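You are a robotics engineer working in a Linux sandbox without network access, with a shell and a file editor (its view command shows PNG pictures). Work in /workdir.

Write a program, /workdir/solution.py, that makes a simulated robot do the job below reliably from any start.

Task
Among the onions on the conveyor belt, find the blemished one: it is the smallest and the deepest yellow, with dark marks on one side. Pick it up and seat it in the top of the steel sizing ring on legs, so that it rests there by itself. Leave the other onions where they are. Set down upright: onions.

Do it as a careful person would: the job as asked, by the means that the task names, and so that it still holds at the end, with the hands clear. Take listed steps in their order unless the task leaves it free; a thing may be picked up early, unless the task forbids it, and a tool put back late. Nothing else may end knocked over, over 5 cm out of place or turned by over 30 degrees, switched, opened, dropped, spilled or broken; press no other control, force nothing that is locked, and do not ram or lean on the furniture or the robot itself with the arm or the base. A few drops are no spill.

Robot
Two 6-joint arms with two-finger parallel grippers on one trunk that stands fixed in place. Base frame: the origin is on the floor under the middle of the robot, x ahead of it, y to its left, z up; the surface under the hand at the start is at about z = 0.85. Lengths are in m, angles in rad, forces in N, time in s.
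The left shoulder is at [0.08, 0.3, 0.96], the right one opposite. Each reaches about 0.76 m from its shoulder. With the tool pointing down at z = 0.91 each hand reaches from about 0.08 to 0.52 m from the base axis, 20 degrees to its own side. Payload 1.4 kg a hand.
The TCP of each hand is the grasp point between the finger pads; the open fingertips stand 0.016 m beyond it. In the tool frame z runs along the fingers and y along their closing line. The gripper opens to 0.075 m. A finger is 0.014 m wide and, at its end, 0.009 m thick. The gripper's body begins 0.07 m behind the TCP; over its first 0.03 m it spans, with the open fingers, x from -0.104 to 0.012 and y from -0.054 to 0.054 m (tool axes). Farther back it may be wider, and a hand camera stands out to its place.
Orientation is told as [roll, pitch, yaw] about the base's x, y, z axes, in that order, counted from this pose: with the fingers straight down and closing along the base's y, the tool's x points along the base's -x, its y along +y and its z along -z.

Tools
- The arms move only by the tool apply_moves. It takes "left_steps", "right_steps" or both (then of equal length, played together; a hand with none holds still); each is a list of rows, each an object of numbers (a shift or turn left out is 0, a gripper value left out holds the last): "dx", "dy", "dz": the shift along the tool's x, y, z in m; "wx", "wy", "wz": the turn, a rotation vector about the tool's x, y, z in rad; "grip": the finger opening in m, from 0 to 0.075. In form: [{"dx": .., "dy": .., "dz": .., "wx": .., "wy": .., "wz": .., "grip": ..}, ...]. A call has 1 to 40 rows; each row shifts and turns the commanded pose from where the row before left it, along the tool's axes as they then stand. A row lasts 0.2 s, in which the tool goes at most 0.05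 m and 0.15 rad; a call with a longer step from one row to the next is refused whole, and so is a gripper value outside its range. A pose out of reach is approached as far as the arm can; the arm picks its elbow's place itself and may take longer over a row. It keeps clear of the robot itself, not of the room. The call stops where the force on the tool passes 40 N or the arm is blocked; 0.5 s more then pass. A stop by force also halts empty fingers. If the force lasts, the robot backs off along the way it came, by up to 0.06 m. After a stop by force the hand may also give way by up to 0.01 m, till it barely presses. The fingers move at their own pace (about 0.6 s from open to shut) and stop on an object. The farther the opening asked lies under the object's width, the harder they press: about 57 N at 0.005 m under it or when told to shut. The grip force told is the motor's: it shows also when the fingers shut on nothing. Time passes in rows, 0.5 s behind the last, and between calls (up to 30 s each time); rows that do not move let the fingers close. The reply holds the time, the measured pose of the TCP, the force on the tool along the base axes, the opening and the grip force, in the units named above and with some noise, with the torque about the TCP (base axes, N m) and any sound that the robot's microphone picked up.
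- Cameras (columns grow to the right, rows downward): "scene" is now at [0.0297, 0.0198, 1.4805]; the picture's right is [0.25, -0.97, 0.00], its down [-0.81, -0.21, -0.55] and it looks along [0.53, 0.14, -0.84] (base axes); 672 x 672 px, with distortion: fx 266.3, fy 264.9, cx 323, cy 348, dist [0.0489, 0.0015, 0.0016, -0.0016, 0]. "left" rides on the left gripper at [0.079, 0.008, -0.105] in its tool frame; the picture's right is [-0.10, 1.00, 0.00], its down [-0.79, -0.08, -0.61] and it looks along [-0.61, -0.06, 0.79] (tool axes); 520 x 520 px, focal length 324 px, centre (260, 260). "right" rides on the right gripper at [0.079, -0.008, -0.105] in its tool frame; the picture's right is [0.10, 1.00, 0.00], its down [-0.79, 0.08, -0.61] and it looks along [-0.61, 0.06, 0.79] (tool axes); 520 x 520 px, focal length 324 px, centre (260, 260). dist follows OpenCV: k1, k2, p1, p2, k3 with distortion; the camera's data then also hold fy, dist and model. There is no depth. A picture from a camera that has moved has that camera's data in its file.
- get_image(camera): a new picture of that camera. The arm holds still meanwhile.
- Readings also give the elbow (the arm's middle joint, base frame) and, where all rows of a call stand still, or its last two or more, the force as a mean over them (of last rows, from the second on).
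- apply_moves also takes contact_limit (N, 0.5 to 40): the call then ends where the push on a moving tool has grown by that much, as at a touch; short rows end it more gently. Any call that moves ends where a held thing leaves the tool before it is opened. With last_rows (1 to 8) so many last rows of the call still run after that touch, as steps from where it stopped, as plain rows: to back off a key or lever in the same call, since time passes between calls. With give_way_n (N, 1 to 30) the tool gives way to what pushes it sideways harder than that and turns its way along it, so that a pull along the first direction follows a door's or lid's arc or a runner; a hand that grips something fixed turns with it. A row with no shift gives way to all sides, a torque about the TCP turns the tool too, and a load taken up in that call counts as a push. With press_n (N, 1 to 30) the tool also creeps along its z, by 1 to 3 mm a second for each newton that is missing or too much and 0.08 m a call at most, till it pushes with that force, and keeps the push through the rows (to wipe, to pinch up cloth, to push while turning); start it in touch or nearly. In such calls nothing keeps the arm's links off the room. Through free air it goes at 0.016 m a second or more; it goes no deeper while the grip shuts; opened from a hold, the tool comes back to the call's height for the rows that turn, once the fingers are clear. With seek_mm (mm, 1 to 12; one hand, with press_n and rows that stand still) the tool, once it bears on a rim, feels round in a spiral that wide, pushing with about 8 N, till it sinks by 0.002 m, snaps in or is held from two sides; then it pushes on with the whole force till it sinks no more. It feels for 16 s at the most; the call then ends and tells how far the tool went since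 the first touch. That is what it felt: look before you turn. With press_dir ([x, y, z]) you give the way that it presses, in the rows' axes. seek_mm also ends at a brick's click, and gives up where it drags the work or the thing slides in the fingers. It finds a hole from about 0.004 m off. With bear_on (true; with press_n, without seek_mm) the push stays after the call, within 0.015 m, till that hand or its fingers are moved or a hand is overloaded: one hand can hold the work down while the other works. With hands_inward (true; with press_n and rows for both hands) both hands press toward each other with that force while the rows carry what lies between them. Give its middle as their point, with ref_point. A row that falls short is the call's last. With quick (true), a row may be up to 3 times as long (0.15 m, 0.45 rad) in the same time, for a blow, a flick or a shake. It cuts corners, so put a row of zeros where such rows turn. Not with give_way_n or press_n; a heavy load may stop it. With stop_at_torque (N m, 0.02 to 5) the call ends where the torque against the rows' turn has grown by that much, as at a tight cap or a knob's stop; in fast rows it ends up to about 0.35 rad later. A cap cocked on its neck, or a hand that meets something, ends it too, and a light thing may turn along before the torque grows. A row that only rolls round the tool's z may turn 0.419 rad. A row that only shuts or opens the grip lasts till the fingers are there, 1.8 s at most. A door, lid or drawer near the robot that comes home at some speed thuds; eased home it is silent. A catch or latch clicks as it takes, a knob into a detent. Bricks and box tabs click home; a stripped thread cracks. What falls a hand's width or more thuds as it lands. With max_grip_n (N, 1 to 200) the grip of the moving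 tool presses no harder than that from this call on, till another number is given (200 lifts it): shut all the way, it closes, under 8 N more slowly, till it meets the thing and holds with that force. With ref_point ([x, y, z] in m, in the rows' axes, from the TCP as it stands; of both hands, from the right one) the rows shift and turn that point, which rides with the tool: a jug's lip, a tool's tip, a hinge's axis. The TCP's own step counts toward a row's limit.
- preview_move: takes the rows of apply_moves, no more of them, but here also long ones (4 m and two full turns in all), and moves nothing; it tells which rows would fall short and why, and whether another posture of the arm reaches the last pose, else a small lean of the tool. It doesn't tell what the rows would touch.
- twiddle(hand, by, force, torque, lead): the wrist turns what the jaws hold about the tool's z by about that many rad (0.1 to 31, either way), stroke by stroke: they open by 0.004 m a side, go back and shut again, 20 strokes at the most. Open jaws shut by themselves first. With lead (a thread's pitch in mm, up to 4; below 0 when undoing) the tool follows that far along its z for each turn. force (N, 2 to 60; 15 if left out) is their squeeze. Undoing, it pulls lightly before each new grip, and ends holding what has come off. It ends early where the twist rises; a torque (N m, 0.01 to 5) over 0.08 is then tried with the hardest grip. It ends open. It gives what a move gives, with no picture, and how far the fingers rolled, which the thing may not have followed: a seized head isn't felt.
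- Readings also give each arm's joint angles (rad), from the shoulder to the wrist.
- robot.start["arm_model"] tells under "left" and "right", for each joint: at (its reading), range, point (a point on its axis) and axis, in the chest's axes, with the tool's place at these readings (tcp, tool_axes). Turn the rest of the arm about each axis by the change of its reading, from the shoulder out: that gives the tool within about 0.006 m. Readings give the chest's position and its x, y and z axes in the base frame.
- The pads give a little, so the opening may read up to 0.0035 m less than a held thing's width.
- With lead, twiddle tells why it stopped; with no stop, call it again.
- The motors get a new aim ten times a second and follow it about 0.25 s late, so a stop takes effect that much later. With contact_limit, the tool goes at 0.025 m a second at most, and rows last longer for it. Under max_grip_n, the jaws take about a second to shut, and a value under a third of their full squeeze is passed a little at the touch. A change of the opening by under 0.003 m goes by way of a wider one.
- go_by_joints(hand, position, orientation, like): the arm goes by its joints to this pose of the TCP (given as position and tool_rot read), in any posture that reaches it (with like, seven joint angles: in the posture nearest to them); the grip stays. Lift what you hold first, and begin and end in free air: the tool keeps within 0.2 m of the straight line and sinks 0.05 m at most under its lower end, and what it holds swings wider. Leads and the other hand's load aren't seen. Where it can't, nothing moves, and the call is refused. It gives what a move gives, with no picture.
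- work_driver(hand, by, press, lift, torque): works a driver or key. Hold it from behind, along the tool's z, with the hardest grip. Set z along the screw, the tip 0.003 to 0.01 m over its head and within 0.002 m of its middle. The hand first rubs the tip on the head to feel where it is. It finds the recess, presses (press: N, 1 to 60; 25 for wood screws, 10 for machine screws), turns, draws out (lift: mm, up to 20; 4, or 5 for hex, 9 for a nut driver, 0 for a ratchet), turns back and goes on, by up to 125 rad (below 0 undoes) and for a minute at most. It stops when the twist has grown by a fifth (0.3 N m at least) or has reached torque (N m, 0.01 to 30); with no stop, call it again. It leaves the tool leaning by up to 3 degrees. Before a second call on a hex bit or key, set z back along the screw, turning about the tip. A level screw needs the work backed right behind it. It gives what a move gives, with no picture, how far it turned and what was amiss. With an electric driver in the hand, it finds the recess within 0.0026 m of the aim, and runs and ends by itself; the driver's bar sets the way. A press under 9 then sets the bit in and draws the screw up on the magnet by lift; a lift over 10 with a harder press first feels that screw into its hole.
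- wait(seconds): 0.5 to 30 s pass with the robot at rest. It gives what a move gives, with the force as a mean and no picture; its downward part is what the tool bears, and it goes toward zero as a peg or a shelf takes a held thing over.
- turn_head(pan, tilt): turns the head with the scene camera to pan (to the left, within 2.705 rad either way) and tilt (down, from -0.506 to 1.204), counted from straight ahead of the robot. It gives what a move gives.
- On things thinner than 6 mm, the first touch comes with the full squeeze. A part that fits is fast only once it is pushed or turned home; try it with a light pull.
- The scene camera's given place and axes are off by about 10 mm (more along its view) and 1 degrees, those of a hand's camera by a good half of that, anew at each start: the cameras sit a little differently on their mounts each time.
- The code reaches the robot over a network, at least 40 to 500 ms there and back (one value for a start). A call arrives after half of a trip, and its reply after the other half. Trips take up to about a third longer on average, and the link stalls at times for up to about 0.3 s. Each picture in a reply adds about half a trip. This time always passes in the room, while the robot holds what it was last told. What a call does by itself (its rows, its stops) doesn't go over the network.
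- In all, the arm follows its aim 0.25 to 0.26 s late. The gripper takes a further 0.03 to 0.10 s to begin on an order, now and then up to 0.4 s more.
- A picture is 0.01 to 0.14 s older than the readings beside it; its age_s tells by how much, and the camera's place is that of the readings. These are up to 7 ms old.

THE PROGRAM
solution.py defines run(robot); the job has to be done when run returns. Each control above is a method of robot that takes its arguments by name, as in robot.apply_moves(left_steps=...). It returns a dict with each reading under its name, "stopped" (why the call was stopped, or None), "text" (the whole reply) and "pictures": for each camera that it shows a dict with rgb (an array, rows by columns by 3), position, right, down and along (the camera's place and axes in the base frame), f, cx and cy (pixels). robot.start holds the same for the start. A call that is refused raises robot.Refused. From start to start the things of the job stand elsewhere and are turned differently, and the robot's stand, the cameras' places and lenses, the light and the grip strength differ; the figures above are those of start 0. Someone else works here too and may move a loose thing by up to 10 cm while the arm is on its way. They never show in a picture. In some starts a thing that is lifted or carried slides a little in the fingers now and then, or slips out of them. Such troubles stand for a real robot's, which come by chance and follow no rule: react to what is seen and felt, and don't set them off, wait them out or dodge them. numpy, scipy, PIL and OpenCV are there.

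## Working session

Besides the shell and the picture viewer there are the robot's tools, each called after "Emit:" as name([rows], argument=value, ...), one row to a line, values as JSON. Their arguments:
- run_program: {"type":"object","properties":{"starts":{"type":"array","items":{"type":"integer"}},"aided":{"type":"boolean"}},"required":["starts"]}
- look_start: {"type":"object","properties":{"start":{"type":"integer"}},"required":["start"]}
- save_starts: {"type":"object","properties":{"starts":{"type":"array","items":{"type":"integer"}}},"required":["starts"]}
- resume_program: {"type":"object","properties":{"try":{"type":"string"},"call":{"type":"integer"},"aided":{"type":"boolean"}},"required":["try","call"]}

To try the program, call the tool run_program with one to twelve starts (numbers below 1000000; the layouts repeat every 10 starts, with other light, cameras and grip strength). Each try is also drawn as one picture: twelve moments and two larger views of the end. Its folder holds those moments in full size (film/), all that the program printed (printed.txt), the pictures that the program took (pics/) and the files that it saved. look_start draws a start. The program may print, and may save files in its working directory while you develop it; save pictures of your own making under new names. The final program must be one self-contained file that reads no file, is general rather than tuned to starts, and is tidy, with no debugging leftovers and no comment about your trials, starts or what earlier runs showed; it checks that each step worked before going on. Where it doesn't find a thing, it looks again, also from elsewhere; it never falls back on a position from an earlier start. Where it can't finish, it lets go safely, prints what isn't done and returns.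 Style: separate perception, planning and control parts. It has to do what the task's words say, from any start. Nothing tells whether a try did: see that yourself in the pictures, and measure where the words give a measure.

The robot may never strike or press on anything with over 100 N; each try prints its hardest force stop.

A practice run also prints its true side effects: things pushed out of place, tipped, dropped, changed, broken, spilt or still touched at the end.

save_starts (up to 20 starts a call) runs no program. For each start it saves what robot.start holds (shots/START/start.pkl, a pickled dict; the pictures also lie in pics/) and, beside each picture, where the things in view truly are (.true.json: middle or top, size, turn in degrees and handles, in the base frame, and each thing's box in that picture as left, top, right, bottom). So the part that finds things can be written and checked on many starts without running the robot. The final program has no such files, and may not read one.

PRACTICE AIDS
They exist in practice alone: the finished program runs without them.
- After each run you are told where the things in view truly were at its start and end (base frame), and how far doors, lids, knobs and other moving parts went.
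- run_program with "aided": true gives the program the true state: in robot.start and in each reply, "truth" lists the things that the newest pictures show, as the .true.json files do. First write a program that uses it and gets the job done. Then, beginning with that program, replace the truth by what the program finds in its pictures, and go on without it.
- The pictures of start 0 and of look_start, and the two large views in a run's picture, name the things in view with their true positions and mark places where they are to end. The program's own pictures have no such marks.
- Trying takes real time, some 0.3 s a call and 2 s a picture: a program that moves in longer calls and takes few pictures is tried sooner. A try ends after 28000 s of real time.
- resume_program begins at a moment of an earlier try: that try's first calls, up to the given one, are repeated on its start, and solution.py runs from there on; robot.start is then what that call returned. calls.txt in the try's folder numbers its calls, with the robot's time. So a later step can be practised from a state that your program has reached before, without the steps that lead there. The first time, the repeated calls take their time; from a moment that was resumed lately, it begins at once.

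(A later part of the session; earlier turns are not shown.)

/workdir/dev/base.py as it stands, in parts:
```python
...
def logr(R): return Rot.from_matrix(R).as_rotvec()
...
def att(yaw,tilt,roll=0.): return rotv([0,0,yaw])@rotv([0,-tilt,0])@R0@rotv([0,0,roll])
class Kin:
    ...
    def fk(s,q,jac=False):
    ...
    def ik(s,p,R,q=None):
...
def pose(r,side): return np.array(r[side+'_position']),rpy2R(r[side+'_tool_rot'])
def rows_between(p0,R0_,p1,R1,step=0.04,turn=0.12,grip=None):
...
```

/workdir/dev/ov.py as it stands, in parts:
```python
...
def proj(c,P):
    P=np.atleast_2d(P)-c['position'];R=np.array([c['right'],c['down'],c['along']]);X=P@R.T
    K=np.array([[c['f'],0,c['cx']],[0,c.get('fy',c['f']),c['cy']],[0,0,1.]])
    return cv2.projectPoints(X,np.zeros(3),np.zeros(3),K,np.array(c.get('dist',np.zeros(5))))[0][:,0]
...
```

View /workdir/pics/a.png

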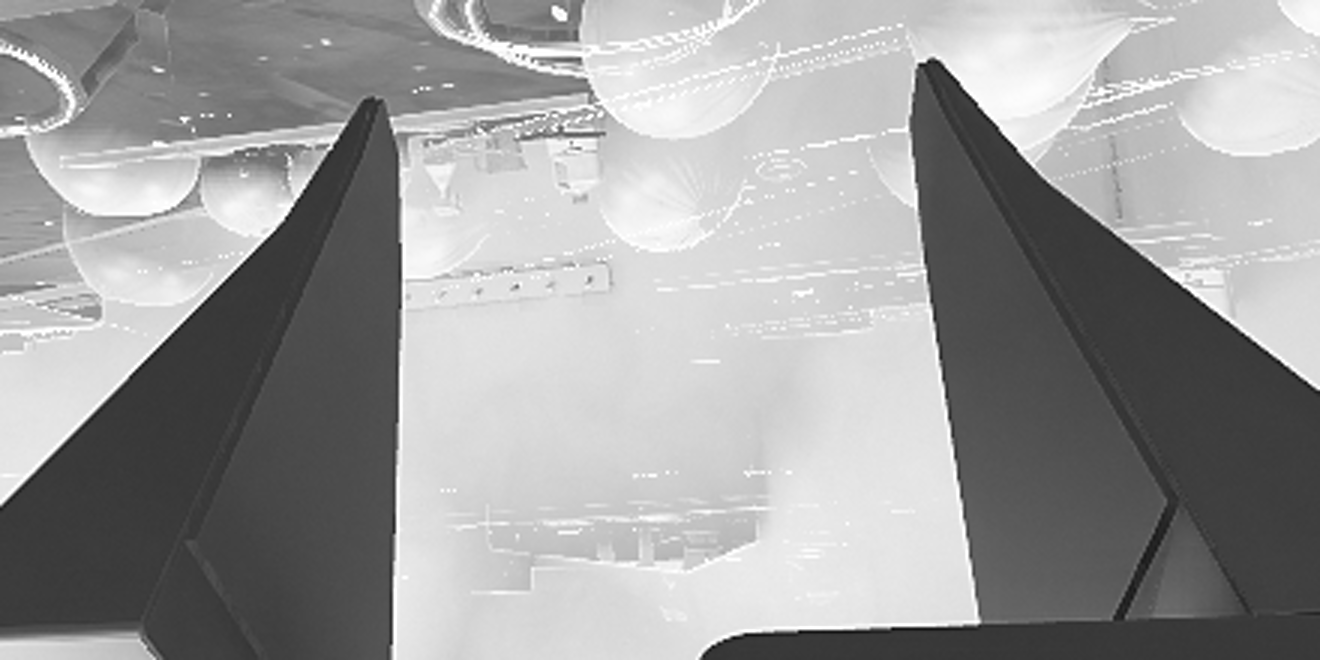

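```bash
cd /workdir/dev; cat > fing2.py <<'EOF'
from base import *
np.set_printoptions(precision=4,suppress=True,linewidth=200)
A=np.array([(127.5,300),(147.5,280),(156.5,270),(162.5,260),(172.5,246),(180,234),(184.5,231.8),(188.3,235),(190.5,244),(192.5,252),(192.5,270),(193,300)])
B=np.array([(369.5,300),(366.5,270),(363.5,248),(363.5,236),(365.7,222),(370.5,219.5),(374.5,222),(390.5,240),(405.5,258),(420.5,270),(459.5,300)])
def dens(P):
    Q=[];N=[]
    for a,b in zip(P[:-1],P[1:]):
        n=int(np.linalg.norm(b-a)/1.5)+1;d=(b-a)/np.linalg.norm(b-a)
        for t in (np.arange(n)+.5)/n: Q.append(a+t*(b-a));N.append([d[1],-d[0]])
    return np.array(Q),np.array(N)
def match(im,P):
    g=cv2.GaussianBlur(im.astype(np.float32),(0,0),1.);gx=cv2.Sobel(g,-1,1,0)/8;gy=cv2.Sobel(g,-1,0,1)/8
    Q,N=dens(P);S=0
    for q,n in zip(np.int32(np.round(Q)),N):
        sl=np.s_[q[1]-45:q[1]+46,q[0]-45:q[0]+46]
        e=np.linalg.norm(gx[sl]*n[0]+gy[sl]*n[1],axis=2);S=S+e/(e+4)
    j=np.unravel_index(S.argmax(),S.shape);return np.array([j[1]-45,j[0]-45]),S.max()/len(Q)
Rc=np.array([[-0.0976,0.9952,0.0025],[-0.7867,-0.0756,-0.6127],[-0.6096,-0.0617,0.7903]]).T
res=[]
for h in ('left','right'):
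  for i in range(20):
    s=pickle.load(open(f'../shots/{i}/start.pkl','rb'));c=s['pictures'][h];im=c['rgb'];p,R=pose(s,h)
    Rc=R.T@np.array([c['right'],c['down'],c['along']]).T;tc=R.T@(c['position']-p)
    if h=='right': im=im[:,::-1]
    (a,sa),(b,sb)=match(im,A),match(im,B);ta=A[6]+a;tb=B[5]+b
    if h=='right': ta[0]=519-ta[0];tb[0]=519-tb[0];ta,tb=tb,ta
    d=[Rc@np.r_[(t-259.5)/c['f'],1] for t in (ta,tb)]
    W=s[h+'_gripper_width']+.003
    k=np.linalg.lstsq(np.c_[-d[0],d[1]],[0,W,0],rcond=None)[0]
    mid=tc+(k[0]*d[0]+k[1]*d[1])/2;res.append(mid)
    if i<6:print(h,i,ta,tb,round(sa,2),round(sb,2),tc,mid,k[1]*d[1]-k[0]*d[0],c['f'])
res=np.array(res);print(res[:20].mean(0),res[20:].mean(0),res.std(0))
EOF
python3 fing2.py
```

```text
left 0 [184.5 231.8] [369.5 218.5] 0.84 0.62 [ 0.0791  0.0085 -0.1051] [0.0068 0.0078 0.0115] [-0.0008  0.0778 -0.0005] 324.3
left 1 [176.5 216.8] [356.5 203.5] 0.69 0.58 [ 0.0793  0.0083 -0.1052] [0.0106 0.0041 0.0187] [-0.0008  0.078  -0.0005] 324.3
left 2 [158.5 222.8] [351.5 209.5] 0.69 0.62 [ 0.0793  0.0082 -0.1052] [ 0.014  -0.0005  0.0085] [-0.001   0.0778 -0.0006] 324.3
left 3 [169.5 241.8] [347.5 234.5] 0.79 0.5 [ 0.0791  0.0075 -0.1052] [ 0.0005 -0.0014  0.0122] [-0.0027  0.0777 -0.0018] 324.3
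left 4 [164.5 225.8] [352.5 212.5] 0.73 0.69 [ 0.0799  0.0081 -0.1046] [0.0114 0.0004 0.0117] [-0.001   0.0781 -0.0006] 324.3
left 5 [173.5 223.8] [341.5 219.5] 0.72 0.6 [ 0.0797  0.0073 -0.1051] [ 0.0021 -0.0016  0.024 ] [-0.0039  0.0776 -0.0024] 324.3
right 0 [162.5 216.5] [349.5 229.8] 0.64 0.77 [ 0.08   -0.0077 -0.1047] [ 0.0095 -0.0019  0.0113] [0.0009 0.0781 0.0005] 324.3
right 1 [160.5 210.5] [348.5 220.8] 0.68 0.78 [ 0.0799 -0.0077 -0.1049] [ 0.0121 -0.0022  0.0127] [0.002  0.0781 0.0011] 324.3
right 2 [173.5 209.5] [345.5 221.8] 0.6 0.66 [ 0.0799 -0.0077 -0.1049] [0.006  0.0004 0.0236] [0.001  0.0783 0.0006] 324.3
right 3 [167.5 214.5] [345.5 224.8] 0.7 0.73 [ 0.0788 -0.0077 -0.105 ] [ 0.0057 -0.0012  0.0179] [0.0017 0.0781 0.001 ] 324.3
right 4 [165.5 215.5] [347.5 229.8] 0.73 0.75 [ 0.0793 -0.0084 -0.1048] [ 0.0073 -0.0016  0.0143] [0.0003 0.078  0.0002] 324.3
right 5 [162.5 227.5] [344.5 236.8] 0.75 0.72 [ 0.0791 -0.008  -0.1046] [ 0.0034 -0.0024  0.012 ] [0.002  0.0779 0.0013] 324.3
[0.0055 0.0018 0.0145] [ 0.007  -0.0005  0.0139] [0.0056 0.0029 0.0045]
```

```bash
cd /workdir/dev; cat > fing3.py <<'EOF'
from base import *
np.set_printoptions(precision=4,suppress=True,linewidth=200)
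Rc=np.array([[-0.0976,0.9952,0.0025],[-0.7867,-0.0756,-0.6127],[-0.6096,-0.0617,0.7903]]).T
tc=np.array([0.0792,0.0086,-0.1052])+[-0.0008,-0.0078,0.0035]
def bp(uv,ax,val):
    d=Rc@np.r_[(np.array(uv)-259.5)/324.3,1];p=tc+d*(val-tc[ax])/d[ax];p[1]=abs(p[1])-.0374;return p
print('inner')
for uv in [(188.3,235),(190.5,244),(192.5,252),(192.5,270),(193,300),(192.5,330),(191.5,400)]: print(uv,bp(uv,1,-.0374))
for uv in [(365.7,222),(363.5,236),(363.5,248),(366.5,270),(369.5,300),(374.5,330),(385,400)]: print(uv,bp(uv,1,.0374))
print('outer')
for uv in [(184.5,231.8),(180,234),(172.5,246),(162.5,260),(156.5,270),(147.5,280),(127.5,300),(98.5,330),(60,368),(370.5,219.5),(374.5,222),(390.5,240),(405.5,258),(420.5,270),(459.5,300),(499,330)]: print(uv,bp(uv,0,.006))
EOF
python3 fing3.py
```

```text
inner
(188.3, 235) [0.0048 0.     0.0147]
(190.5, 244) [0.0004 0.     0.0143]
(192.5, 252) [-0.0038  0.      0.0139]
(192.5, 270) [-0.0087  0.      0.0073]
(193, 300) [-0.0171  0.     -0.0027]
(192.5, 330) [-0.024   0.     -0.0133]
(191.5, 400) [-0.0388  0.     -0.0356]
(365.7, 222) [0.0046 0.     0.0139]
(363.5, 236) [-0.0029  0.      0.0146]
(363.5, 248) [-0.0078  0.      0.0127]
(366.5, 270) [-0.014   0.      0.0051]
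(369.5, 300) [-0.0234  0.     -0.0035]
(374.5, 330) [-0.0302  0.     -0.0141]
(385, 400) [-0.046   0.     -0.0355]
outer
(184.5, 231.8) [0.006  0.0015 0.0156]
(180, 234) [0.006  0.0032 0.0141]
(172.5, 246) [0.006  0.0046 0.0055]
(162.5, 260) [ 0.006   0.0065 -0.0035]
(156.5, 270) [ 0.006   0.0074 -0.0095]
(147.5, 280) [ 0.006   0.0093 -0.0148]
(127.5, 300) [ 0.006   0.0134 -0.0245]
(98.5, 330) [ 0.006   0.0184 -0.0368]
(60, 368) [ 0.006   0.0241 -0.0497]
(370.5, 219.5) [0.006  0.0016 0.0132]
(374.5, 222) [0.006  0.0027 0.0111]
(390.5, 240) [ 0.006   0.0049 -0.0021]
(405.5, 258) [ 0.006   0.0065 -0.0132]
(420.5, 270) [ 0.006   0.0089 -0.02  ]
(459.5, 300) [ 0.006   0.0145 -0.0343]
(499, 330) [ 0.006   0.0192 -0.0458]
```

Emit:
save_starts(starts=[20,21,22,23,24,25,26,27,28,29,30,31,32,33,34,35,36,37,38,39])

```text
shots/20: start.pkl, pics/000_scene.true.json, pics/000_right.true.json, pics/000_left.true.json
shots/21: start.pkl, pics/000_scene.true.json, pics/000_right.true.json, pics/000_left.true.json
shots/22: start.pkl, pics/000_scene.true.json, pics/000_right.true.json, pics/000_left.true.json
shots/23: start.pkl, pics/000_scene.true.json, pics/000_right.true.json, pics/000_left.true.json
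shots/24: start.pkl, pics/000_scene.true.json, pics/000_right.true.json, pics/000_left.true.json
shots/25: start.pkl, pics/000_scene.true.json, pics/000_right.true.json, pics/000_left.true.json
shots/26: start.pkl, pics/000_scene.true.json, pics/000_right.true.json, pics/000_left.true.json
shots/27: start.pkl, pics/000_scene.true.json, pics/000_right.true.json, pics/000_left.true.json
shots/28: start.pkl, pics/000_scene.true.json, pics/000_right.true.json, pics/000_left.true.json
shots/29: start.pkl, pics/000_scene.true.json, pics/000_right.true.json, pics/000_left.true.json
shots/30: start.pkl, pics/000_scene.true.json, pics/000_right.true.json, pics/000_left.true.json
shots/31: start.pkl, pics/000_scene.true.json, pics/000_right.true.json, pics/000_left.true.json
shots/32: start.pkl, pics/000_scene.true.json, pics/000_right.true.json, pics/000_left.true.json
shots/33: start.pkl, pics/000_scene.true.json, pics/000_right.true.json, pics/000_left.true.json
shots/34: start.pkl, pics/000_scene.true.json, pics/000_right.true.json, pics/000_left.true.json
shots/35: start.pkl, pics/000_scene.true.json, pics/000_right.true.json, pics/000_left.true.json
shots/36: start.pkl, pics/000_scene.true.json, pics/000_right.true.json, pics/000_left.true.json
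shots/37: start.pkl, pics/000_scene.true.json, pics/000_right.true.json, pics/000_left.true.json
shots/38: start.pkl, pics/000_scene.true.json, pics/000_right.true.json, pics/000_left.true.json
shots/39: start.pkl, pics/000_scene.true.json, pics/000_right.true.json, pics/000_left.true.json
```

```bash
cd /workdir/dev; cat > col.py <<'EOF'
from base import *
from ov import proj
import json
np.set_printoptions(precision=2,suppress=True,linewidth=200)
for i in list(range(0,40,3)):
    s=pickle.load(open(f'../shots/{i}/start.pkl','rb'));c=s['pictures']['scene'];im=c['rgb'].astype(float)
    t=json.load(open(f'../shots/{i}/pics/000_scene.true.json'))['things'];out=[]
    for o in t:
        if 'onion' in o['name'] and 'box' in o:
            b=o['box']
            if min(b[2]-b[0],b[3]-b[1])<18: continue
            u,v=(b[0]+b[2])//2,(b[1]+b[3])//2;p=np.median(im[v-5:v+6,u-5:u+6].reshape(-1,3),0)
            out.append(('*' if 'ble' in o['name'] else '')+'%d,%d,%d:%.2f'%(*p,(min(p[:2])-p[2])/p.max()))
            if 'ble' in o['name']: e=proj(c,np.array(o['centre']))[0]-[(b[0]+b[2])/2,(b[1]+b[3])/2]
    print(i,e,' '.join(out))
EOF
python3 col.py
```

```text
0 [4.62 0.73] *223,216,168:0.22 225,225,194:0.14 222,216,185:0.14 227,223,194:0.13 216,208,171:0.17
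3 [-0.65  6.05] *247,233,180:0.21 245,236,194:0.17 248,242,212:0.12 247,235,201:0.14 250,239,210:0.12 243,228,190:0.16
6 [2.57 4.52] *250,234,180:0.22 231,219,171:0.21 250,244,210:0.14 248,235,201:0.14 252,240,206:0.13
9 [-0.64 -0.88] *246,233,177:0.23 254,246,197:0.19 245,239,198:0.17 253,241,200:0.16 252,230,179:0.20 252,239,199:0.16 246,232,187:0.18
12 [3.45 0.68] *251,241,190:0.20 252,249,222:0.11 251,241,206:0.14 255,250,224:0.10
15 [-0.2  -0.08] *235,220,168:0.22 240,230,195:0.15 234,226,197:0.12 239,226,197:0.12 238,226,197:0.12 232,219,181:0.16
18 [5.5  0.55] *222,215,171:0.20 221,217,182:0.16 220,218,194:0.11 224,218,193:0.11 224,218,195:0.10 217,209,178:0.14
21 [2.85 1.84] *230,214,158:0.24 229,219,182:0.16 229,223,193:0.13 229,217,186:0.14 233,221,191:0.13 227,215,180:0.15
24 [-0.28 -2.61] *206,201,147:0.26 212,212,175:0.17 206,208,177:0.14 211,209,177:0.15 216,205,164:0.19 208,205,174:0.15 203,199,164:0.17
27 [-6.74 -3.59] *209,201,149:0.25 209,210,183:0.12 214,210,183:0.13 207,202,167:0.17
30 [ 2.4  -2.88] *217,202,148:0.25 216,206,162:0.20 223,214,183:0.14 221,209,175:0.15 223,210,177:0.15 217,202,163:0.18
33 [-4.88  7.88] *248,235,185:0.20 246,237,196:0.17 249,243,214:0.12 248,237,204:0.13 250,239,209:0.12 244,231,193:0.16
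36 [-0.98  3.11] *217,215,170:0.21 208,211,174:0.16 220,226,206:0.06 218,220,197:0.10 220,221,200:0.09
39 [-1.54 -0.68] *234,227,182:0.19 243,239,206:0.14 231,231,203:0.12 243,236,210:0.11 240,225,186:0.16 239,233,206:0.11 230,219,182:0.16
```

```bash
cd /workdir/dev; cat > e2.py <<'EOF'
LOG=[]
def run(robot):
    np.set_printoptions(precision=1,suppress=True,linewidth=200)
    s=robot.start;LOG.append(s)
    cmd={h:pose(s,h) for h in ('left','right')}
    def go(h,p,R,hold=0,**kw):
        p=np.array(p,float)
        rows=rows_between(*cmd[h],p,R,grip=kw.pop('grip',None))+[{}]*hold
        r=robot.apply_moves(**{h+'_steps':rows},**kw); cmd[h]=(p,R)
        a,B=pose(r,h)
        print(r['time_s'],r['stopped'],'err',(a-p)*1e3,np.degrees(logr(B@R.T)),r[h+'_force'])
        LOG.append(r); return r
    def pic(c):
        r=robot.get_image(camera=c); LOG.append(r); return r
    D=np.radians
    o=np.array([t['centre'] for t in s['truth'] if t['name'].startswith('blem')][0]);g=np.array([t['top'] for t in s['truth'] if 'top' in t][0])
    k=Kin(s,'left');az=np.arctan2(o[1]-.3,o[0]-.06)
    t=44
    while k.ik(o+[0,0,.02],att(az,D(t-3))) is None: t+=2
    R=att(az,D(t));b=-att(az,D(t/2))[:,2]
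    go('left',[.40,.3,1.0],att(0,D(t))); pic('left')
    for d in (.16,.11,.07): go('left',o+d*b,R); pic('left')
    p=o+.07*b
    print('fine')
    go('left',p,R,hold=5)
    for ax in np.eye(3)[::-1]:
        for d in (2,4,6,8,6,4,2,0): go('left',p+ax*d/1000,R)
    pic('left')
    go('left',o+.12*b,R)
    az=np.arctan2(g[1]-.3,g[0]-.06);R=att(az,D(t))
    for d in (.1,.06,.04): go('left',g+[0,0,d],R); pic('left')
    pic('scene')
    pickle.dump(LOG,open('log.pkl','wb'))
EOF
cat base.py e2.py > ../solution.py
```

```text
(no output)
```

Emit:
run_program(starts=[2,5,8,9], aided=true)

```text
start 2: the program ran to its end; ended at 50 s after 42 calls; force stops 0; side effects: none; picture: runs/004_start2/film.png
truly, at the start (base frame, m): blemished onion middle [0.617, -0.008, 0.882], turned -100.0 degrees; small sizing ring top [0.51, -0.05, 0.915], turned 0.0 degrees; onion middle [0.574, -0.39, 0.883], turned 0.0 degrees; small sizing ring middle [0.511, -0.064, 0.886], turned 0.0 degrees; onion middle [0.628, 0.12, 0.885], turned 0.0 degrees; onion middle [0.716, -0.404, 0.886], turned 0.0 degrees; onion middle [0.708, -0.483, 0.881], turned 0.0 degrees; onion middle [0.715, -0.026, 0.887], turned 0.0 degrees; onion middle [0.759, 0.073, 0.881], turned 0.0 degrees
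truly, at the end (base frame, m): blemished onion middle [0.617, -0.008, 0.882], turned -100.0 degrees; small sizing ring top [0.51, -0.05, 0.915], turned 0.0 degrees; small sizing ring middle [0.511, -0.064, 0.886], turned 0.0 degrees; onion middle [0.574, -0.39, 0.883], turned 0.0 degrees; onion middle [0.715, -0.026, 0.887], turned 0.0 degrees; onion middle [0.759, 0.073, 0.881], turned 0.0 degrees; onion middle [0.716, -0.404, 0.886], turned 0.0 degrees; onion middle [0.708, -0.483, 0.881], turned 0.0 degrees
2.2 None err [-0.4 -0.5  0.2] [ 0.1  0.3 -0. ] [5.3, -0.9, 2.8]
5.9 None err [0.1 2.  4.3] [-0.5 -0.6  0.6] [-11.7, 6.1, -5.9]
7.9 None err [-0.2  2.2  8.2] [-0.5 -0.6  0.6] [1.2, -0.9, 3.0]
9.9 None err [-0.3  2.5  8.5] [-0.4 -0.5  0.6] [0.4, 0.3, 1.4]
fine
12.7 None err [-0.4  2.5  8.2] [-0.4 -0.4  0.6] [-0.2, 0.4, 1.8]
13.9 None err [0.2 3.2 4.3] [-0.3 -0.3  0.7] [2.5, -2.1, 1.0]
15.1 None err [0.3 2.1 3.7] [-0.4 -0.4  0.6] [-4.4, 2.8, -1.9]
16.3 None err [-0.2  2.1  3.1] [-0.4 -0.3  0.6] [-6.3, 3.1, -2.4]
17.4 None err [0.2 1.6 3.6] [-0.4 -0.4  0.6] [-7.7, 4.7, -2.1]
18.6 None err [0.  1.1 5.9] [-0.4 -0.5  0.5] [1.5, -0.6, 1.7]
19.7 None err [0.4 1.2 7.1] [-0.4 -0.5  0.5] [2.0, -1.3, 2.3]
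20.9 None err [0.3 1.2 7.3] [-0.4 -0.4  0.5] [0.5, -0.6, 1.4]
22.0 None err [0.  0.9 7.3] [-0.4 -0.4  0.5] [0.3, -0.6, 1.5]
23.2 None err [-0.7  0.4  2.1] [-0.1  0.1  0.5] [3.5, -2.7, 1.9]
24.3 None err [-0.1 -0.4  0.2] [-0.1  0.2  0.4] [3.2, -2.3, 1.8]
25.5 None err [-0.5 -1.1 -2.7] [-0.   0.3  0.4] [4.5, -2.8, 1.9]
26.6 None err [-1.2 -0.4 -8. ] [0.3 0.9 0.4] [6.3, -3.6, 2.4]
27.8 None err [-1.5  1.  -8.5] [0.3 0.9 0.4] [-1.9, 1.2, -2.0]
28.9 None err [ 0.   0.8 -3.6] [0.  0.3 0.3] [0.1, -0.2, -1.4]
30.1 None err [ 0.2  1.5 -1. ] [-0.1  0.1  0.2] [-9.4, 4.8, -3.2]
31.3 None err [0.3 2.2 0.3] [-0.2 -0.1  0.1] [-5.8, 3.2, -3.6]
32.4 None err [0.1 1.3 5.8] [-0.5 -0.6  0.1] [-6.4, 4.3, -1.4]
33.5 None err [0.2 1.3 5.2] [-0.4 -0.5  0.2] [-13.5, 7.4, -2.3]
34.7 None err [0.  0.6 5.1] [-0.5 -0.6  0.2] [-6.6, 4.4, -1.5]
35.9 None err [-0.8  0.7  5.4] [-0.4 -0.5  0.2] [-11.2, 5.1, -2.5]
37.0 None err [ 0.4 -0.2  4.9] [-0.4 -0.4  0.1] [-5.0, 2.7, -0.8]
38.1 None err [1.3 0.6 0.2] [-0.1  0.   0.2] [3.3, -2.1, 0.8]
39.3 None err [ 0.6  1.4 -7.8] [0.2 0.8 0.1] [6.1, -3.3, 0.8]
40.5 None err [ 0.8  1.4 -8.9] [0.4 0.9 0.1] [8.2, -4.2, 1.3]
42.8 None err [  1.6   1.4 -11.5] [0.3 0.9 0.1] [-8.0, 4.4, -4.4]
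44.4 None err [ 1.5 -0.5 -5.9] [0.3 0.5 0.1] [5.2, -1.6, -0.5]
46.3 None err [-0.3  0.  -7.5] [ 0.5  0.8 -0.1] [2.9, -1.8, 0.6]
48.1 None err [-0.5 -0.2 -3.6] [ 0.3  0.6 -0. ] [9.3, -7.2, 3.4]

start 5: the program ran to its end; ended at 38 s after 42 calls; force stops 0; side effects: none; picture: runs/004_start5/film.png
truly, at the start (base frame, m): blemished onion middle [0.588, 0.134, 0.882], turned 0.0 degrees; small sizing ring top [0.51, 0.05, 0.915], turned 0.0 degrees; onion middle [0.574, -0.29, 0.883], turned 0.0 degrees; onion middle [0.628, 0.22, 0.885], turned 0.0 degrees; small sizing ring middle [0.511, 0.036, 0.886], turned 0.0 degrees; onion middle [0.716, -0.304, 0.886], turned 0.0 degrees; onion middle [0.708, -0.383, 0.881], turned 0.0 degrees; onion middle [0.759, 0.173, 0.881], turned 0.0 degrees; onion middle [0.715, 0.074, 0.887], turned 0.0 degrees
truly, at the end (base frame, m): blemished onion middle [0.588, 0.134, 0.882], turned 0.0 degrees; small sizing ring top [0.51, 0.05, 0.915], turned 0.0 degrees; small sizing ring middle [0.511, 0.036, 0.886], turned 0.0 degrees; onion middle [0.574, -0.29, 0.883], turned 0.0 degrees; onion middle [0.715, 0.074, 0.887], turned 0.0 degrees; onion middle [0.759, 0.173, 0.881], turned 0.0 degrees; onion middle [0.716, -0.304, 0.886], turned 0.0 degrees; onion middle [0.708, -0.383, 0.881], turned 0.0 degrees
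2.1 None err [ 0.5  1.  -0.3] [-0.1  0.4  0. ] [3.2, -0.7, 2.4]
4.1 None err [-0.6  3.1  3. ] [-0.2 -0.5  0.6] [-7.8, 3.5, -4.5]
5.6 None err [0.  1.3 6.3] [-0.2 -0.5  0.5] [2.9, 0.2, 3.4]
7.0 None err [0.5 1.  7.2] [-0.2 -0.5  0.5] [0.0, 0.5, 2.9]
fine
9.4 None err [0.3 1.  7.1] [-0.2 -0.5  0.5] [-0.4, -0.5, 2.0]
10.3 None err [0.3 1.  5.2] [-0.2 -0.5  0.5] [-2.7, 1.4, 0.4]
11.2 None err [0.4 1.3 3.2] [-0.2 -0.5  0.5] [-1.6, 1.1, -0.4]
12.2 None err [-0.2  1.4  0.9] [-0.2 -0.3  0.5] [-1.6, 0.4, -0.9]
13.1 None err [-0.4  2.2 -0.1] [-0.1 -0.1  0.5] [-8.3, 2.6, -2.4]
14.0 None err [-0.6  1.3  2. ] [-0.1 -0.2  0.5] [-2.0, 1.3, -0.6]
14.9 None err [-0.5  1.3  3.9] [-0.1 -0.2  0.5] [-2.0, 1.2, 0.4]
15.8 None err [-0.2  0.9  6.1] [-0.2 -0.3  0.5] [-0.8, 0.6, 1.0]
16.8 None err [-0.2  1.3  6.4] [-0.2 -0.3  0.5] [1.8, 0.1, 2.6]
17.9 None err [-0.4  0.4  4.7] [-0.1 -0.1  0.4] [1.6, -0.3, 1.4]
18.9 None err [-0.6 -0.6  4.1] [-0.  -0.1  0.4] [1.3, -0.1, 0.8]
19.8 None err [-1.  -1.1  2.5] [-0.  -0.   0.4] [1.0, -2.0, 0.4]
20.7 None err [-0.7 -0.4  1.9] [0.  0.1 0.4] [2.8, -1.0, 0.6]
21.6 None err [-0.8  1.   1.9] [0.  0.1 0.3] [0.4, 0.3, 0.6]
22.6 None err [-1.   1.8  1.6] [0.  0.1 0.1] [0.6, 0.1, 1.0]
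23.5 None err [-1.5  2.7  1.6] [0.  0.1 0. ] [-0.9, 0.7, 1.1]
24.4 None err [-2.3  2.4  1.9] [ 0.   0.1 -0. ] [-3.4, 0.9, 0.0]
25.3 None err [-1.7  1.6  1.6] [-0. -0. -0.] [-8.3, 2.9, -1.9]
26.2 None err [-1.   1.5  3.2] [-0.1 -0.3 -0.1] [-9.1, 2.8, -1.9]
27.2 None err [-0.8  0.5  3.6] [-0.2 -0.5 -0.1] [-4.0, 2.3, -0.3]
28.1 None err [-1.2  0.8  4. ] [-0.2 -0.5  0. ] [-4.1, 1.4, -1.8]
29.0 None err [0.8 0.  3.8] [-0.2 -0.5 -0. ] [-1.9, 1.1, -0.3]
30.0 None err [1.8 0.4 2.3] [-0.1 -0.3 -0. ] [3.8, -0.4, 1.4]
30.9 None err [ 0.6  0.9 -2.5] [ 0.1  0.4 -0. ] [3.9, -1.5, 1.2]
31.8 None err [ 0.9  1.1 -4.4] [ 0.2  0.7 -0. ] [6.4, -1.7, 0.2]
33.3 None err [ 1.1  0.9 -9.6] [ 0.3  0.9 -0.1] [0.2, 0.4, -2.4]
34.6 None err [-0.1  0.5  3.3] [-0.6 -0.6  0.1] [-6.6, 4.5, -2.9]
36.1 None err [-0.7 -0.2  7.7] [-0.5 -0.5 -0.1] [-0.2, 0.4, 2.6]
37.3 None err [-1.4  0.7  6.7] [-0.4 -0.4  0. ] [0.4, -0.6, 1.4]

start 8: the program ran to its end; ended at 50 s after 42 calls; force stops 0; side effects: none; picture: runs/004_start8/film.png
truly, at the start (base frame, m): blemished onion middle [0.531, 0.12, 0.882], turned 78.0 degrees; small sizing ring top [0.51, 0.0, 0.915], turned 0.0 degrees; onion middle [0.574, -0.34, 0.883], turned 0.0 degrees; onion middle [0.628, 0.17, 0.885], turned 0.0 degrees; small sizing ring middle [0.511, -0.014, 0.886], turned 0.0 degrees; onion middle [0.716, -0.354, 0.886], turned 0.0 degrees; onion middle [0.759, 0.123, 0.881], turned 0.0 degrees; onion middle [0.715, 0.024, 0.887], turned 0.0 degrees
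truly, at the end (base frame, m): blemished onion middle [0.531, 0.12, 0.882], turned 78.0 degrees; small sizing ring top [0.51, 0.0, 0.915], turned 0.0 degrees; small sizing ring middle [0.511, -0.014, 0.886], turned 0.0 degrees; onion middle [0.574, -0.34, 0.883], turned 0.0 degrees; onion middle [0.715, 0.024, 0.887], turned 0.0 degrees; onion middle [0.759, 0.123, 0.881], turned 0.0 degrees; onion middle [0.716, -0.354, 0.886], turned 0.0 degrees; onion middle [0.708, -0.433, 0.881], turned 0.0 degrees
2.2 None err [ 0.5  1.2 -0.7] [0.3 0.4 0.2] [2.3, 0.9, 0.5]
4.9 None err [ 1.   1.  -1.1] [-0.2 -0.2  0.6] [-5.5, 3.0, -4.1]
7.0 None err [1.2 1.  4.4] [-0.1 -0.3  0.4] [1.1, -0.6, 3.7]
9.0 None err [0.8 0.8 4.8] [-0.1 -0.3  0.4] [0.1, -0.2, 2.3]
fine
11.9 None err [0.9 1.2 4.6] [-0.1 -0.3  0.4] [-0.1, -0.2, 1.3]
13.1 None err [0.6 0.5 2.7] [-0.1 -0.3  0.3] [-1.4, 2.0, -0.2]
14.3 None err [0.6 0.8 0.7] [-0.1 -0.2  0.3] [-2.7, 1.4, -0.3]
15.6 None err [-0.   0.8 -1.4] [-0.  -0.1  0.3] [-2.6, 1.9, -1.5]
16.8 None err [-0.1  1.7 -3.1] [0.1 0.2 0.3] [-5.6, 3.0, -2.7]
18.0 None err [-0.1  1.2 -0.8] [0.  0.1 0.3] [-3.2, 2.2, -0.5]
19.2 None err [-0.1  1.2  1.1] [0.  0.1 0.3] [-1.6, 0.0, 0.4]
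20.3 None err [0.1 0.9 2.7] [-0.  -0.   0.3] [1.4, -0.2, 1.8]
21.5 None err [-0.   0.9  3.9] [-0.  -0.1  0.3] [0.3, 0.0, 1.5]
22.7 None err [0.3 0.8 3. ] [ 0.1 -0.   0.4] [2.8, -2.3, 1.8]
24.0 None err [-0.7 -0.3  0.8] [0.2 0.2 0.4] [2.5, -1.6, 2.2]
25.2 None err [-0.2 -0.6  1. ] [0.2 0.2 0.2] [2.7, -1.5, 1.3]
26.4 None err [-1.  -0.4 -1.3] [0.3 0.5 0.2] [3.0, -1.2, 0.4]
27.5 None err [-1.2  0.9 -1.4] [0.3 0.5 0.2] [1.5, -0.6, 0.9]
28.7 None err [-1.9  1.5 -1.4] [0.4 0.5 0. ] [-0.1, 0.7, 0.1]
29.9 None err [-2.1  2.7 -1.4] [ 0.3  0.5 -0.1] [-1.8, 1.7, -1.4]
31.1 None err [-3.1  1.9 -1.5] [ 0.3  0.5 -0.3] [-2.2, 1.8, -1.0]
32.3 None err [-2.6  1.2  0.8] [ 0.2  0.2 -0.3] [-7.2, 3.2, -1.0]
33.5 None err [-3.4  1.  -0.2] [ 0.3  0.2 -0.1] [-4.2, 2.2, -0.4]
34.6 None err [-1.9  0.   1.3] [ 0.1 -0.1 -0.2] [-3.6, 1.9, -0.5]
35.8 None err [-2.5 -0.1  0.9] [ 0.1 -0.1 -0.1] [-4.8, 1.7, -1.0]
36.9 None err [-0.5 -0.1  0.7] [ 0.1 -0.1 -0.2] [-0.1, -0.1, -0.4]
38.2 None err [ 1.1 -0.8  0.8] [ 0.1 -0.1 -0.2] [2.2, 0.2, 1.7]
39.4 None err [ 1.6 -0.5 -0.9] [ 0.2  0.2 -0.2] [4.7, -2.0, 0.4]
40.5 None err [ 0.2  0.4 -5.4] [ 0.5  0.8 -0.1] [1.1, -0.3, 0.0]
42.7 None err [ 0.6  0.7 -7.2] [ 0.4  0.7 -0.1] [-2.8, 1.6, -3.9]
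44.4 None err [-0.6  2.4  3.1] [-0.4 -0.3  0.2] [-7.1, 5.1, -4.2]
46.4 None err [1.  2.2 5.8] [-0.3 -0.3  0.4] [1.0, -0.2, 3.6]
48.3 None err [0.4 1.  5.4] [-0.3 -0.3  0.3] [3.5, -2.4, 2.4]

start 9: the program ran to its end; ended at 38 s after 42 calls; force stops 0; side effects: none; picture: runs/004_start9/film.png
truly, at the start (base frame, m): blemished onion middle [0.75, 0.263, 0.882], turned -151.0 degrees; small sizing ring top [0.51, 0.05, 0.915], turned 0.0 degrees; onion middle [0.574, -0.29, 0.883], turned 0.0 degrees; onion middle [0.628, 0.22, 0.885], turned 0.0 degrees; small sizing ring middle [0.511, 0.036, 0.886], turned 0.0 degrees; onion middle [0.716, -0.304, 0.886], turned 0.0 degrees; onion middle [0.708, -0.383, 0.881], turned 0.0 degrees; onion middle [0.759, 0.173, 0.881], turned 0.0 degrees; onion middle [0.715, 0.074, 0.887], turned 0.0 degrees
truly, at the end (base frame, m): blemished onion middle [0.75, 0.263, 0.882], turned -151.0 degrees; small sizing ring top [0.51, 0.05, 0.915], turned 0.0 degrees; small sizing ring middle [0.511, 0.036, 0.886], turned 0.0 degrees; onion middle [0.574, -0.29, 0.883], turned 0.0 degrees; onion middle [0.715, 0.074, 0.887], turned 0.0 degrees; onion middle [0.628, 0.22, 0.885], turned 0.0 degrees; onion middle [0.759, 0.173, 0.881], turned 0.0 degrees; onion middle [0.716, -0.304, 0.886], turned 0.0 degrees; onion middle [0.708, -0.383, 0.881], turned 0.0 degrees
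2.6 None err [ 1.6 -1.6  0.5] [ 0.   0.3 -0.3] [2.3, -0.8, 2.0]
5.0 None err [-2.5  1.   5.3] [-0.1 -0.6  0.3] [-10.0, 2.0, -3.6]
6.3 None err [-3.9  1.   1. ] [-0.   0.7  0.3] [-8.4, 1.1, -0.5]
7.5 None err [-4.3  1.2  1.2] [-0.   0.3  0.4] [-3.0, 0.5, 1.8]
fine
9.7 None err [-4.1  1.4  1.5] [-0.   0.3  0.3] [-3.9, 0.2, 0.1]
10.6 None err [-2.9  1.6  2.6] [-0.  -0.2  0.3] [-7.2, 0.9, -1.7]
11.5 None err [-0.5  1.8  4.6] [-0.1 -0.7  0.4] [-1.9, 0.7, -0.6]
12.5 None err [-0.8  2.6  4. ] [-0.1 -0.5  0.4] [-12.8, 1.1, -2.7]
13.4 None err [-0.8  1.3  3.6] [-0.1 -0.5  0.3] [-10.4, 1.4, -1.7]
14.3 None err [-0.7  1.4  5.5] [-0.1 -0.5  0.3] [-9.5, 0.9, -0.2]
15.2 None err [-0.9  1.   6.7] [-0.  -0.4  0.3] [-4.8, 0.7, -0.3]
16.1 None err [-0.8  0.6  8.5] [-0.  -0.4  0.3] [-1.2, -0.6, 2.3]
17.0 None err [ 0.1  0.6 10.7] [-0.1 -0.7  0.3] [-2.7, -0.3, 1.4]
17.9 None err [ 0.2 -0.2 10.2] [-0.2 -0.7  0.3] [-2.1, 0.3, 2.8]
18.8 None err [ 0.2 -1.  10.2] [-0.2 -0.7  0.3] [0.0, 0.1, 1.9]
19.8 None err [-0.  -2.8  9.6] [-0.2 -0.6  0.2] [-1.6, -1.4, 0.6]
20.6 None err [ 0.1 -3.2  8.9] [-0.2 -0.6  0.2] [-2.8, -0.3, 1.6]
21.5 None err [ 0.1 -1.6  9. ] [-0.2 -0.6  0.2] [-3.7, -0.1, -0.4]
22.4 None err [ 0.1 -0.4  8.5] [-0.2 -0.6  0.1] [-7.6, -0.6, -0.6]
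23.3 None err [-0.1  0.3  8.6] [-0.2 -0.6  0. ] [-1.6, 0.5, 0.6]
24.2 None err [-0.   1.6  8.6] [-0.2 -0.6 -0.1] [-0.8, 0.9, 0.9]
25.1 None err [-0.7  1.1  5.9] [-0.2 -0.5 -0.1] [-7.5, 0.6, -1.3]
26.0 None err [-0.   1.1  7. ] [-0.2 -0.7 -0.1] [-10.5, 0.0, -1.4]
26.9 None err [-0.3  0.8  6.2] [-0.2 -0.7 -0.1] [-7.2, 0.7, -1.4]
27.8 None err [-0.1  0.6  6.5] [-0.2 -0.7 -0.1] [-10.6, 1.6, -1.3]
28.7 None err [1.9 0.5 6.9] [-0.2 -0.8 -0.1] [-0.6, 0.2, 0.5]
29.6 None err [ 0.7  0.7 -1.8] [-0.1  0.3 -0. ] [5.1, -0.1, -0.5]
30.4 None err [ -0.2   0.7 -10. ] [-0.1  1.1 -0.1] [8.7, 0.3, -0.4]
31.3 None err [ 0.4  0.8 -9.9] [-0.1  1.2 -0.1] [9.3, 0.0, 0.1]
32.7 None err [ 4.9  1.  -3.4] [-0.2 -0.3 -0.1] [8.8, 0.2, 1.2]
35.0 None err [ 1.8 -0.7 -3.2] [ 0.1  0.4 -0.3] [6.5, -2.7, 2.0]
36.3 None err [ 1.9 -0.9  9. ] [-0.5 -0.6 -0.2] [0.1, -0.3, 2.6]
37.4 None err [ 0.4 -0.7  5.6] [-0.3 -0.3 -0.3] [0.9, -0.2, 2.0]
```

```bash
cd /workdir/dev; cat > hy.py <<'EOF'
from base import *
from PIL import Image
np.set_printoptions(precision=1,suppress=True,linewidth=200)
D=np.radians;T=[]
for n in (2,5,8,9):
    L=pickle.load(open(f'../runs/004_start{n}/log.pkl','rb'));s=L[0]
    o=np.array([t['centre'] for t in s['truth'] if t['name'].startswith('blem')][0]);g=np.array([t['top'] for t in s['truth'] if 'top' in t][0])
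    k=Kin(s,'left');az=np.arctan2(o[1]-.3,o[0]-.06);t=44
    while k.ik(o+[0,0,.02],att(az,D(t-3))) is None: t+=2
    R=att(az,D(t));b=-att(az,D(t/2))[:,2]
    C=[([.4,.3,1],att(0,D(t)))]+[(o+d*b,R) for d in (.16,.11,.07,.07)];p=o+.07*b
    C+=[(p+ax*d/1000,R) for ax in np.eye(3)[::-1] for d in (2,4,6,8,6,4,2,0)]+[(o+.12*b,R)]
    R=att(np.arctan2(g[1]-.3,g[0]-.06),D(t));C+=[(g+[0,0,d],R) for d in (.1,.06,.04)]
    M=[r for r in L[1:] if 'left_position' in r];q0=qc0=k.at
    for (p,R),r in zip(C,M):
        q=np.array(r['left_joint angles'])[k.idx];qc=k.ik(np.array(p),R,q)
        if n in(2,): print('dcmd',(qc-qc0)*1e3,'dq',(q-q0)*1e3,'err',(q-qc)*1e3,'fk',(k.fk(q)[0]-r['left_position'])*1e3)
        q0,qc0=q,qc
    P=[r['pictures']['left']['rgb'] for r in L[1:] if 'left' in r.get('pictures',{})]
    T.append(np.hstack([P[i][:400] for i in (1,3,6,7)]))
Image.fromarray(np.vstack(T)).resize((1664,1280)).save('../pics/a.png')
EOF
python3 hy.py
```

```text
dcmd [  -5.1 -721.8  487.3 -529.8   -6.6    5.2] dq [  -2.5 -719.4  481.6 -521.3   -4.1    5.6] err [ 2.6  2.4 -5.7  8.5  2.5  0.4] fk [-0.   0.   0.1]
dcmd [  505.4  1024.3 -1409.2   384.8     0.2     0.3] dq [  501.  1000. -1377.   357.     1.     7.] err [ -1.9 -21.9  26.5 -19.3   3.4   7.2] fk [-0.2 -0.4  0.6]
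dcmd [   0.    47.   107.1 -154.1    0.     0. ] dq [   0.   51.   86. -136.    0.    0.] err [ -1.9 -17.9   5.3  -1.2   3.3   7.2] fk [-0.1 -0.4  0.2]
dcmd [  0.   67.1  28.3 -95.4   0.    0. ] dq [  0.  66.  29. -94.   0.   0.] err [ -1.9 -18.9   6.1   0.2   3.3   7.2] fk [ 0.  -0.8  0.3]
dcmd [ 0.   0.1 -0.1  0.   0.   0. ] dq [0. 0. 2. 0. 0. 0.] err [ -1.9 -19.    8.1   0.1   3.3   7.2] fk [-0.2 -0.6 -0.2]
dcmd [  0.    1.4 -10.5   9.1   0.   -0. ] dq [-2.  4. -2.  2.  0.  0.] err [ -3.9 -16.4  16.6  -6.9   3.3   7.2] fk [-0.3 -0.2 -0.1]
dcmd [ -0.    1.4 -10.5   9.1  -0.   -0. ] dq [ 2.  1. -7.  3.  0.  0.] err [ -1.9 -16.8  20.1 -13.    3.3   7.2] fk [-0.4 -0.5  0.2]
dcmd [  0.    1.5 -10.6   9.2   0.    0. ] dq [ 0.  0. -7.  7.  0.  0.] err [ -1.9 -18.2  23.7 -15.2   3.3   7.2] fk [-0.1 -0.4  0.5]
dcmd [ -0.    1.8 -11.2   9.5  -0.   -0. ] dq [  0.   4. -14.   9.   0.   0.] err [ -1.9 -16.   20.9 -15.7   3.3   7.2] fk [ 0.1 -0.2 -0.1]
dcmd [-0.  -1.6 10.9 -9.3 -0.   0. ] dq [1. 0. 0. 0. 0. 0.] err [ -0.9 -14.4  10.1  -6.4   3.3   7.2] fk [-0.  -0.2 -0.4]
dcmd [ 0.  -1.6 10.8 -9.2  0.  -0. ] dq [-1.  0.  4. -4.  0.  0.] err [ -1.9 -12.8   3.3  -1.2   3.3   7.2] fk [-0.   0.2 -0.6]
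dcmd [-0.  -1.4 10.6 -9.1 -0.  -0. ] dq [ 0.  0.  5. -5.  0.  0.] err [ -1.9 -11.4  -2.3   2.9   3.3   7.2] fk [ 0.2  0.1 -0.1]
dcmd [-0.  -1.3 10.3 -9.  -0.   0. ] dq [ 1.  0.  5. -5.  0.  0.] err [ -0.9 -10.1  -7.6   6.9   3.3   7.2] fk [ 0.3 -0.2  0.7]
dcmd [-3.3 -6.  10.9 -4.9 -2.3 -2.4] dq [-1.  0. 18. -7. -1. -2.] err [ 1.4 -4.  -0.6  4.8  4.6  7.6] fk [-0.3 -0.4 -0.2]
dcmd [-3.3 -6.2 11.2 -5.  -2.3 -2.4] dq [-4.  0.  7. -5. -2. -2.] err [ 0.8  2.2 -4.8  4.8  4.9  8. ] fk [-0.1  0.5 -0.3]
dcmd [-3.3 -6.2 11.1 -4.9 -2.3 -2.4] dq [-2.  0. 10. -5. -2. -1.] err [ 2.1  8.4 -5.9  4.7  5.2  9.4] fk [ 0.   0.4 -0.6]
dcmd [-3.4 -6.3 11.2 -4.9 -2.3 -2.4] dq [-3. -2. 18. -7. -3. -4.] err [ 2.5 12.6  0.9  2.6  4.5  7.8] fk [-0.2 -0.1 -0.1]
dcmd [  3.4   5.9 -10.6   4.7   2.3   2.4] dq [ 2.  2. -2.  0.  1.  0.] err [ 1.1  8.7  9.5 -2.   3.2  5.4] fk [-0.1 -0.6 -0. ]
dcmd [  3.3   6.4 -11.5   5.    2.3   2.4] dq [  1.   0. -12.   1.   0.   2.] err [-1.2  2.3  9.  -6.1  0.9  5. ] fk [-0.1  0.  -0.4]
dcmd [  3.3   6.3 -11.3   5.    2.3   2.4] dq [ 2.  0. -9.  4.  0.  0.] err [-2.6 -4.  11.3 -7.1 -1.4  2.6] fk [-0.2 -0.2 -0.1]
dcmd [  3.3   6.3 -11.3   5.    2.3   2.4] dq [ 2.  0. -4.  0.  0.  0.] err [ -3.9 -10.2  18.6 -12.1  -3.7   0.2] fk [-0.2 -0.3  0.2]
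dcmd [ -1.8  11.7 -21.2   9.5  -1.3  -1.3] dq [  0.   3. -22.   9.   0.   0.] err [ -2.1 -18.9  17.8 -12.6  -2.4   1.5] fk [-0.2 -0.4  0.2]
dcmd [ -1.8  12.4 -22.6  10.2  -1.3  -1.3] dq [ -2.  16. -28.  13.   0.   0.] err [ -2.2 -15.3  12.4  -9.8  -1.2   2.8] fk [ 0.2 -0.4  0.4]
dcmd [ -1.8  12.7 -23.2  10.5  -1.3  -1.3] dq [  0.  11. -18.   7.   0.   0.] err [ -0.4 -17.   17.6 -13.4   0.1   4.1] fk [-0.2 -0.4  0. ]
dcmd [ -1.8  13.  -23.9  10.9  -1.2  -1.3] dq [ -2.   8. -15.   7.   0.  -2.] err [ -0.6 -22.   26.5 -17.2   1.4   3.4] fk [ 0.2  0.1 -0.2]
dcmd [  1.8 -12.8  23.5 -10.6   1.2   1.3] dq [ 2.  0. -2.  2.  0.  2.] err [-0.4 -9.1  1.  -4.6  0.1  4.1] fk [ 0.3 -0.1  0.8]
dcmd [  1.8 -12.5  23.  -10.5   1.3   1.3] dq [ 0.  0. 16. -5.  0.  0.] err [-2.2  3.4 -6.   0.8 -1.2  2.8] fk [-0.1 -0.1 -0. ]
dcmd [  1.8 -12.6  23.  -10.4   1.3   1.3] dq [ 2.  0. 24. -7.  0.  0.] err [-2.1 16.  -5.   4.2 -2.4  1.5] fk [-0.5 -0.6 -0.3]
dcmd [  1.8 -12.   21.8  -9.8   1.2   1.3] dq [ 0. -8. 18. -7.  0.  0.] err [-3.9 20.  -8.8  7.  -3.7  0.1] fk [-0.2  0.2 -0.5]
dcmd [ -0.  -80.6 -41.8 122.3  -0.   -0. ] dq [  0. -84. -25. 106.   0.   0.] err [-3.9 16.6  8.  -9.3 -3.7  0.1] fk [ 0.1 -0.5  0.2]
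dcmd [ 156.  -107.6   97.6   10.     0.1   -0. ] dq [ 159. -108.   79.   23.    4.    2.] err [ -0.8  16.2 -10.6   3.6   0.3   2.2] fk [ 0.1 -0.2  0.5]
dcmd [   0.   -28.8  208.  -179.2    0.     0. ] dq [   1.  -30.  214. -178.   -2.    0.] err [ 0.2 15.  -4.6  4.8 -1.7  2.1] fk [ 0.  -0.4  0.4]
dcmd [ -0.   -0.   79.4 -79.3  -0.   -0. ] dq [  0.  -5.  77. -77.   0.   0.] err [ 0.2 10.  -7.   7.2 -1.7  2.1] fk [ 0.2 -0.1 -0.2]
```

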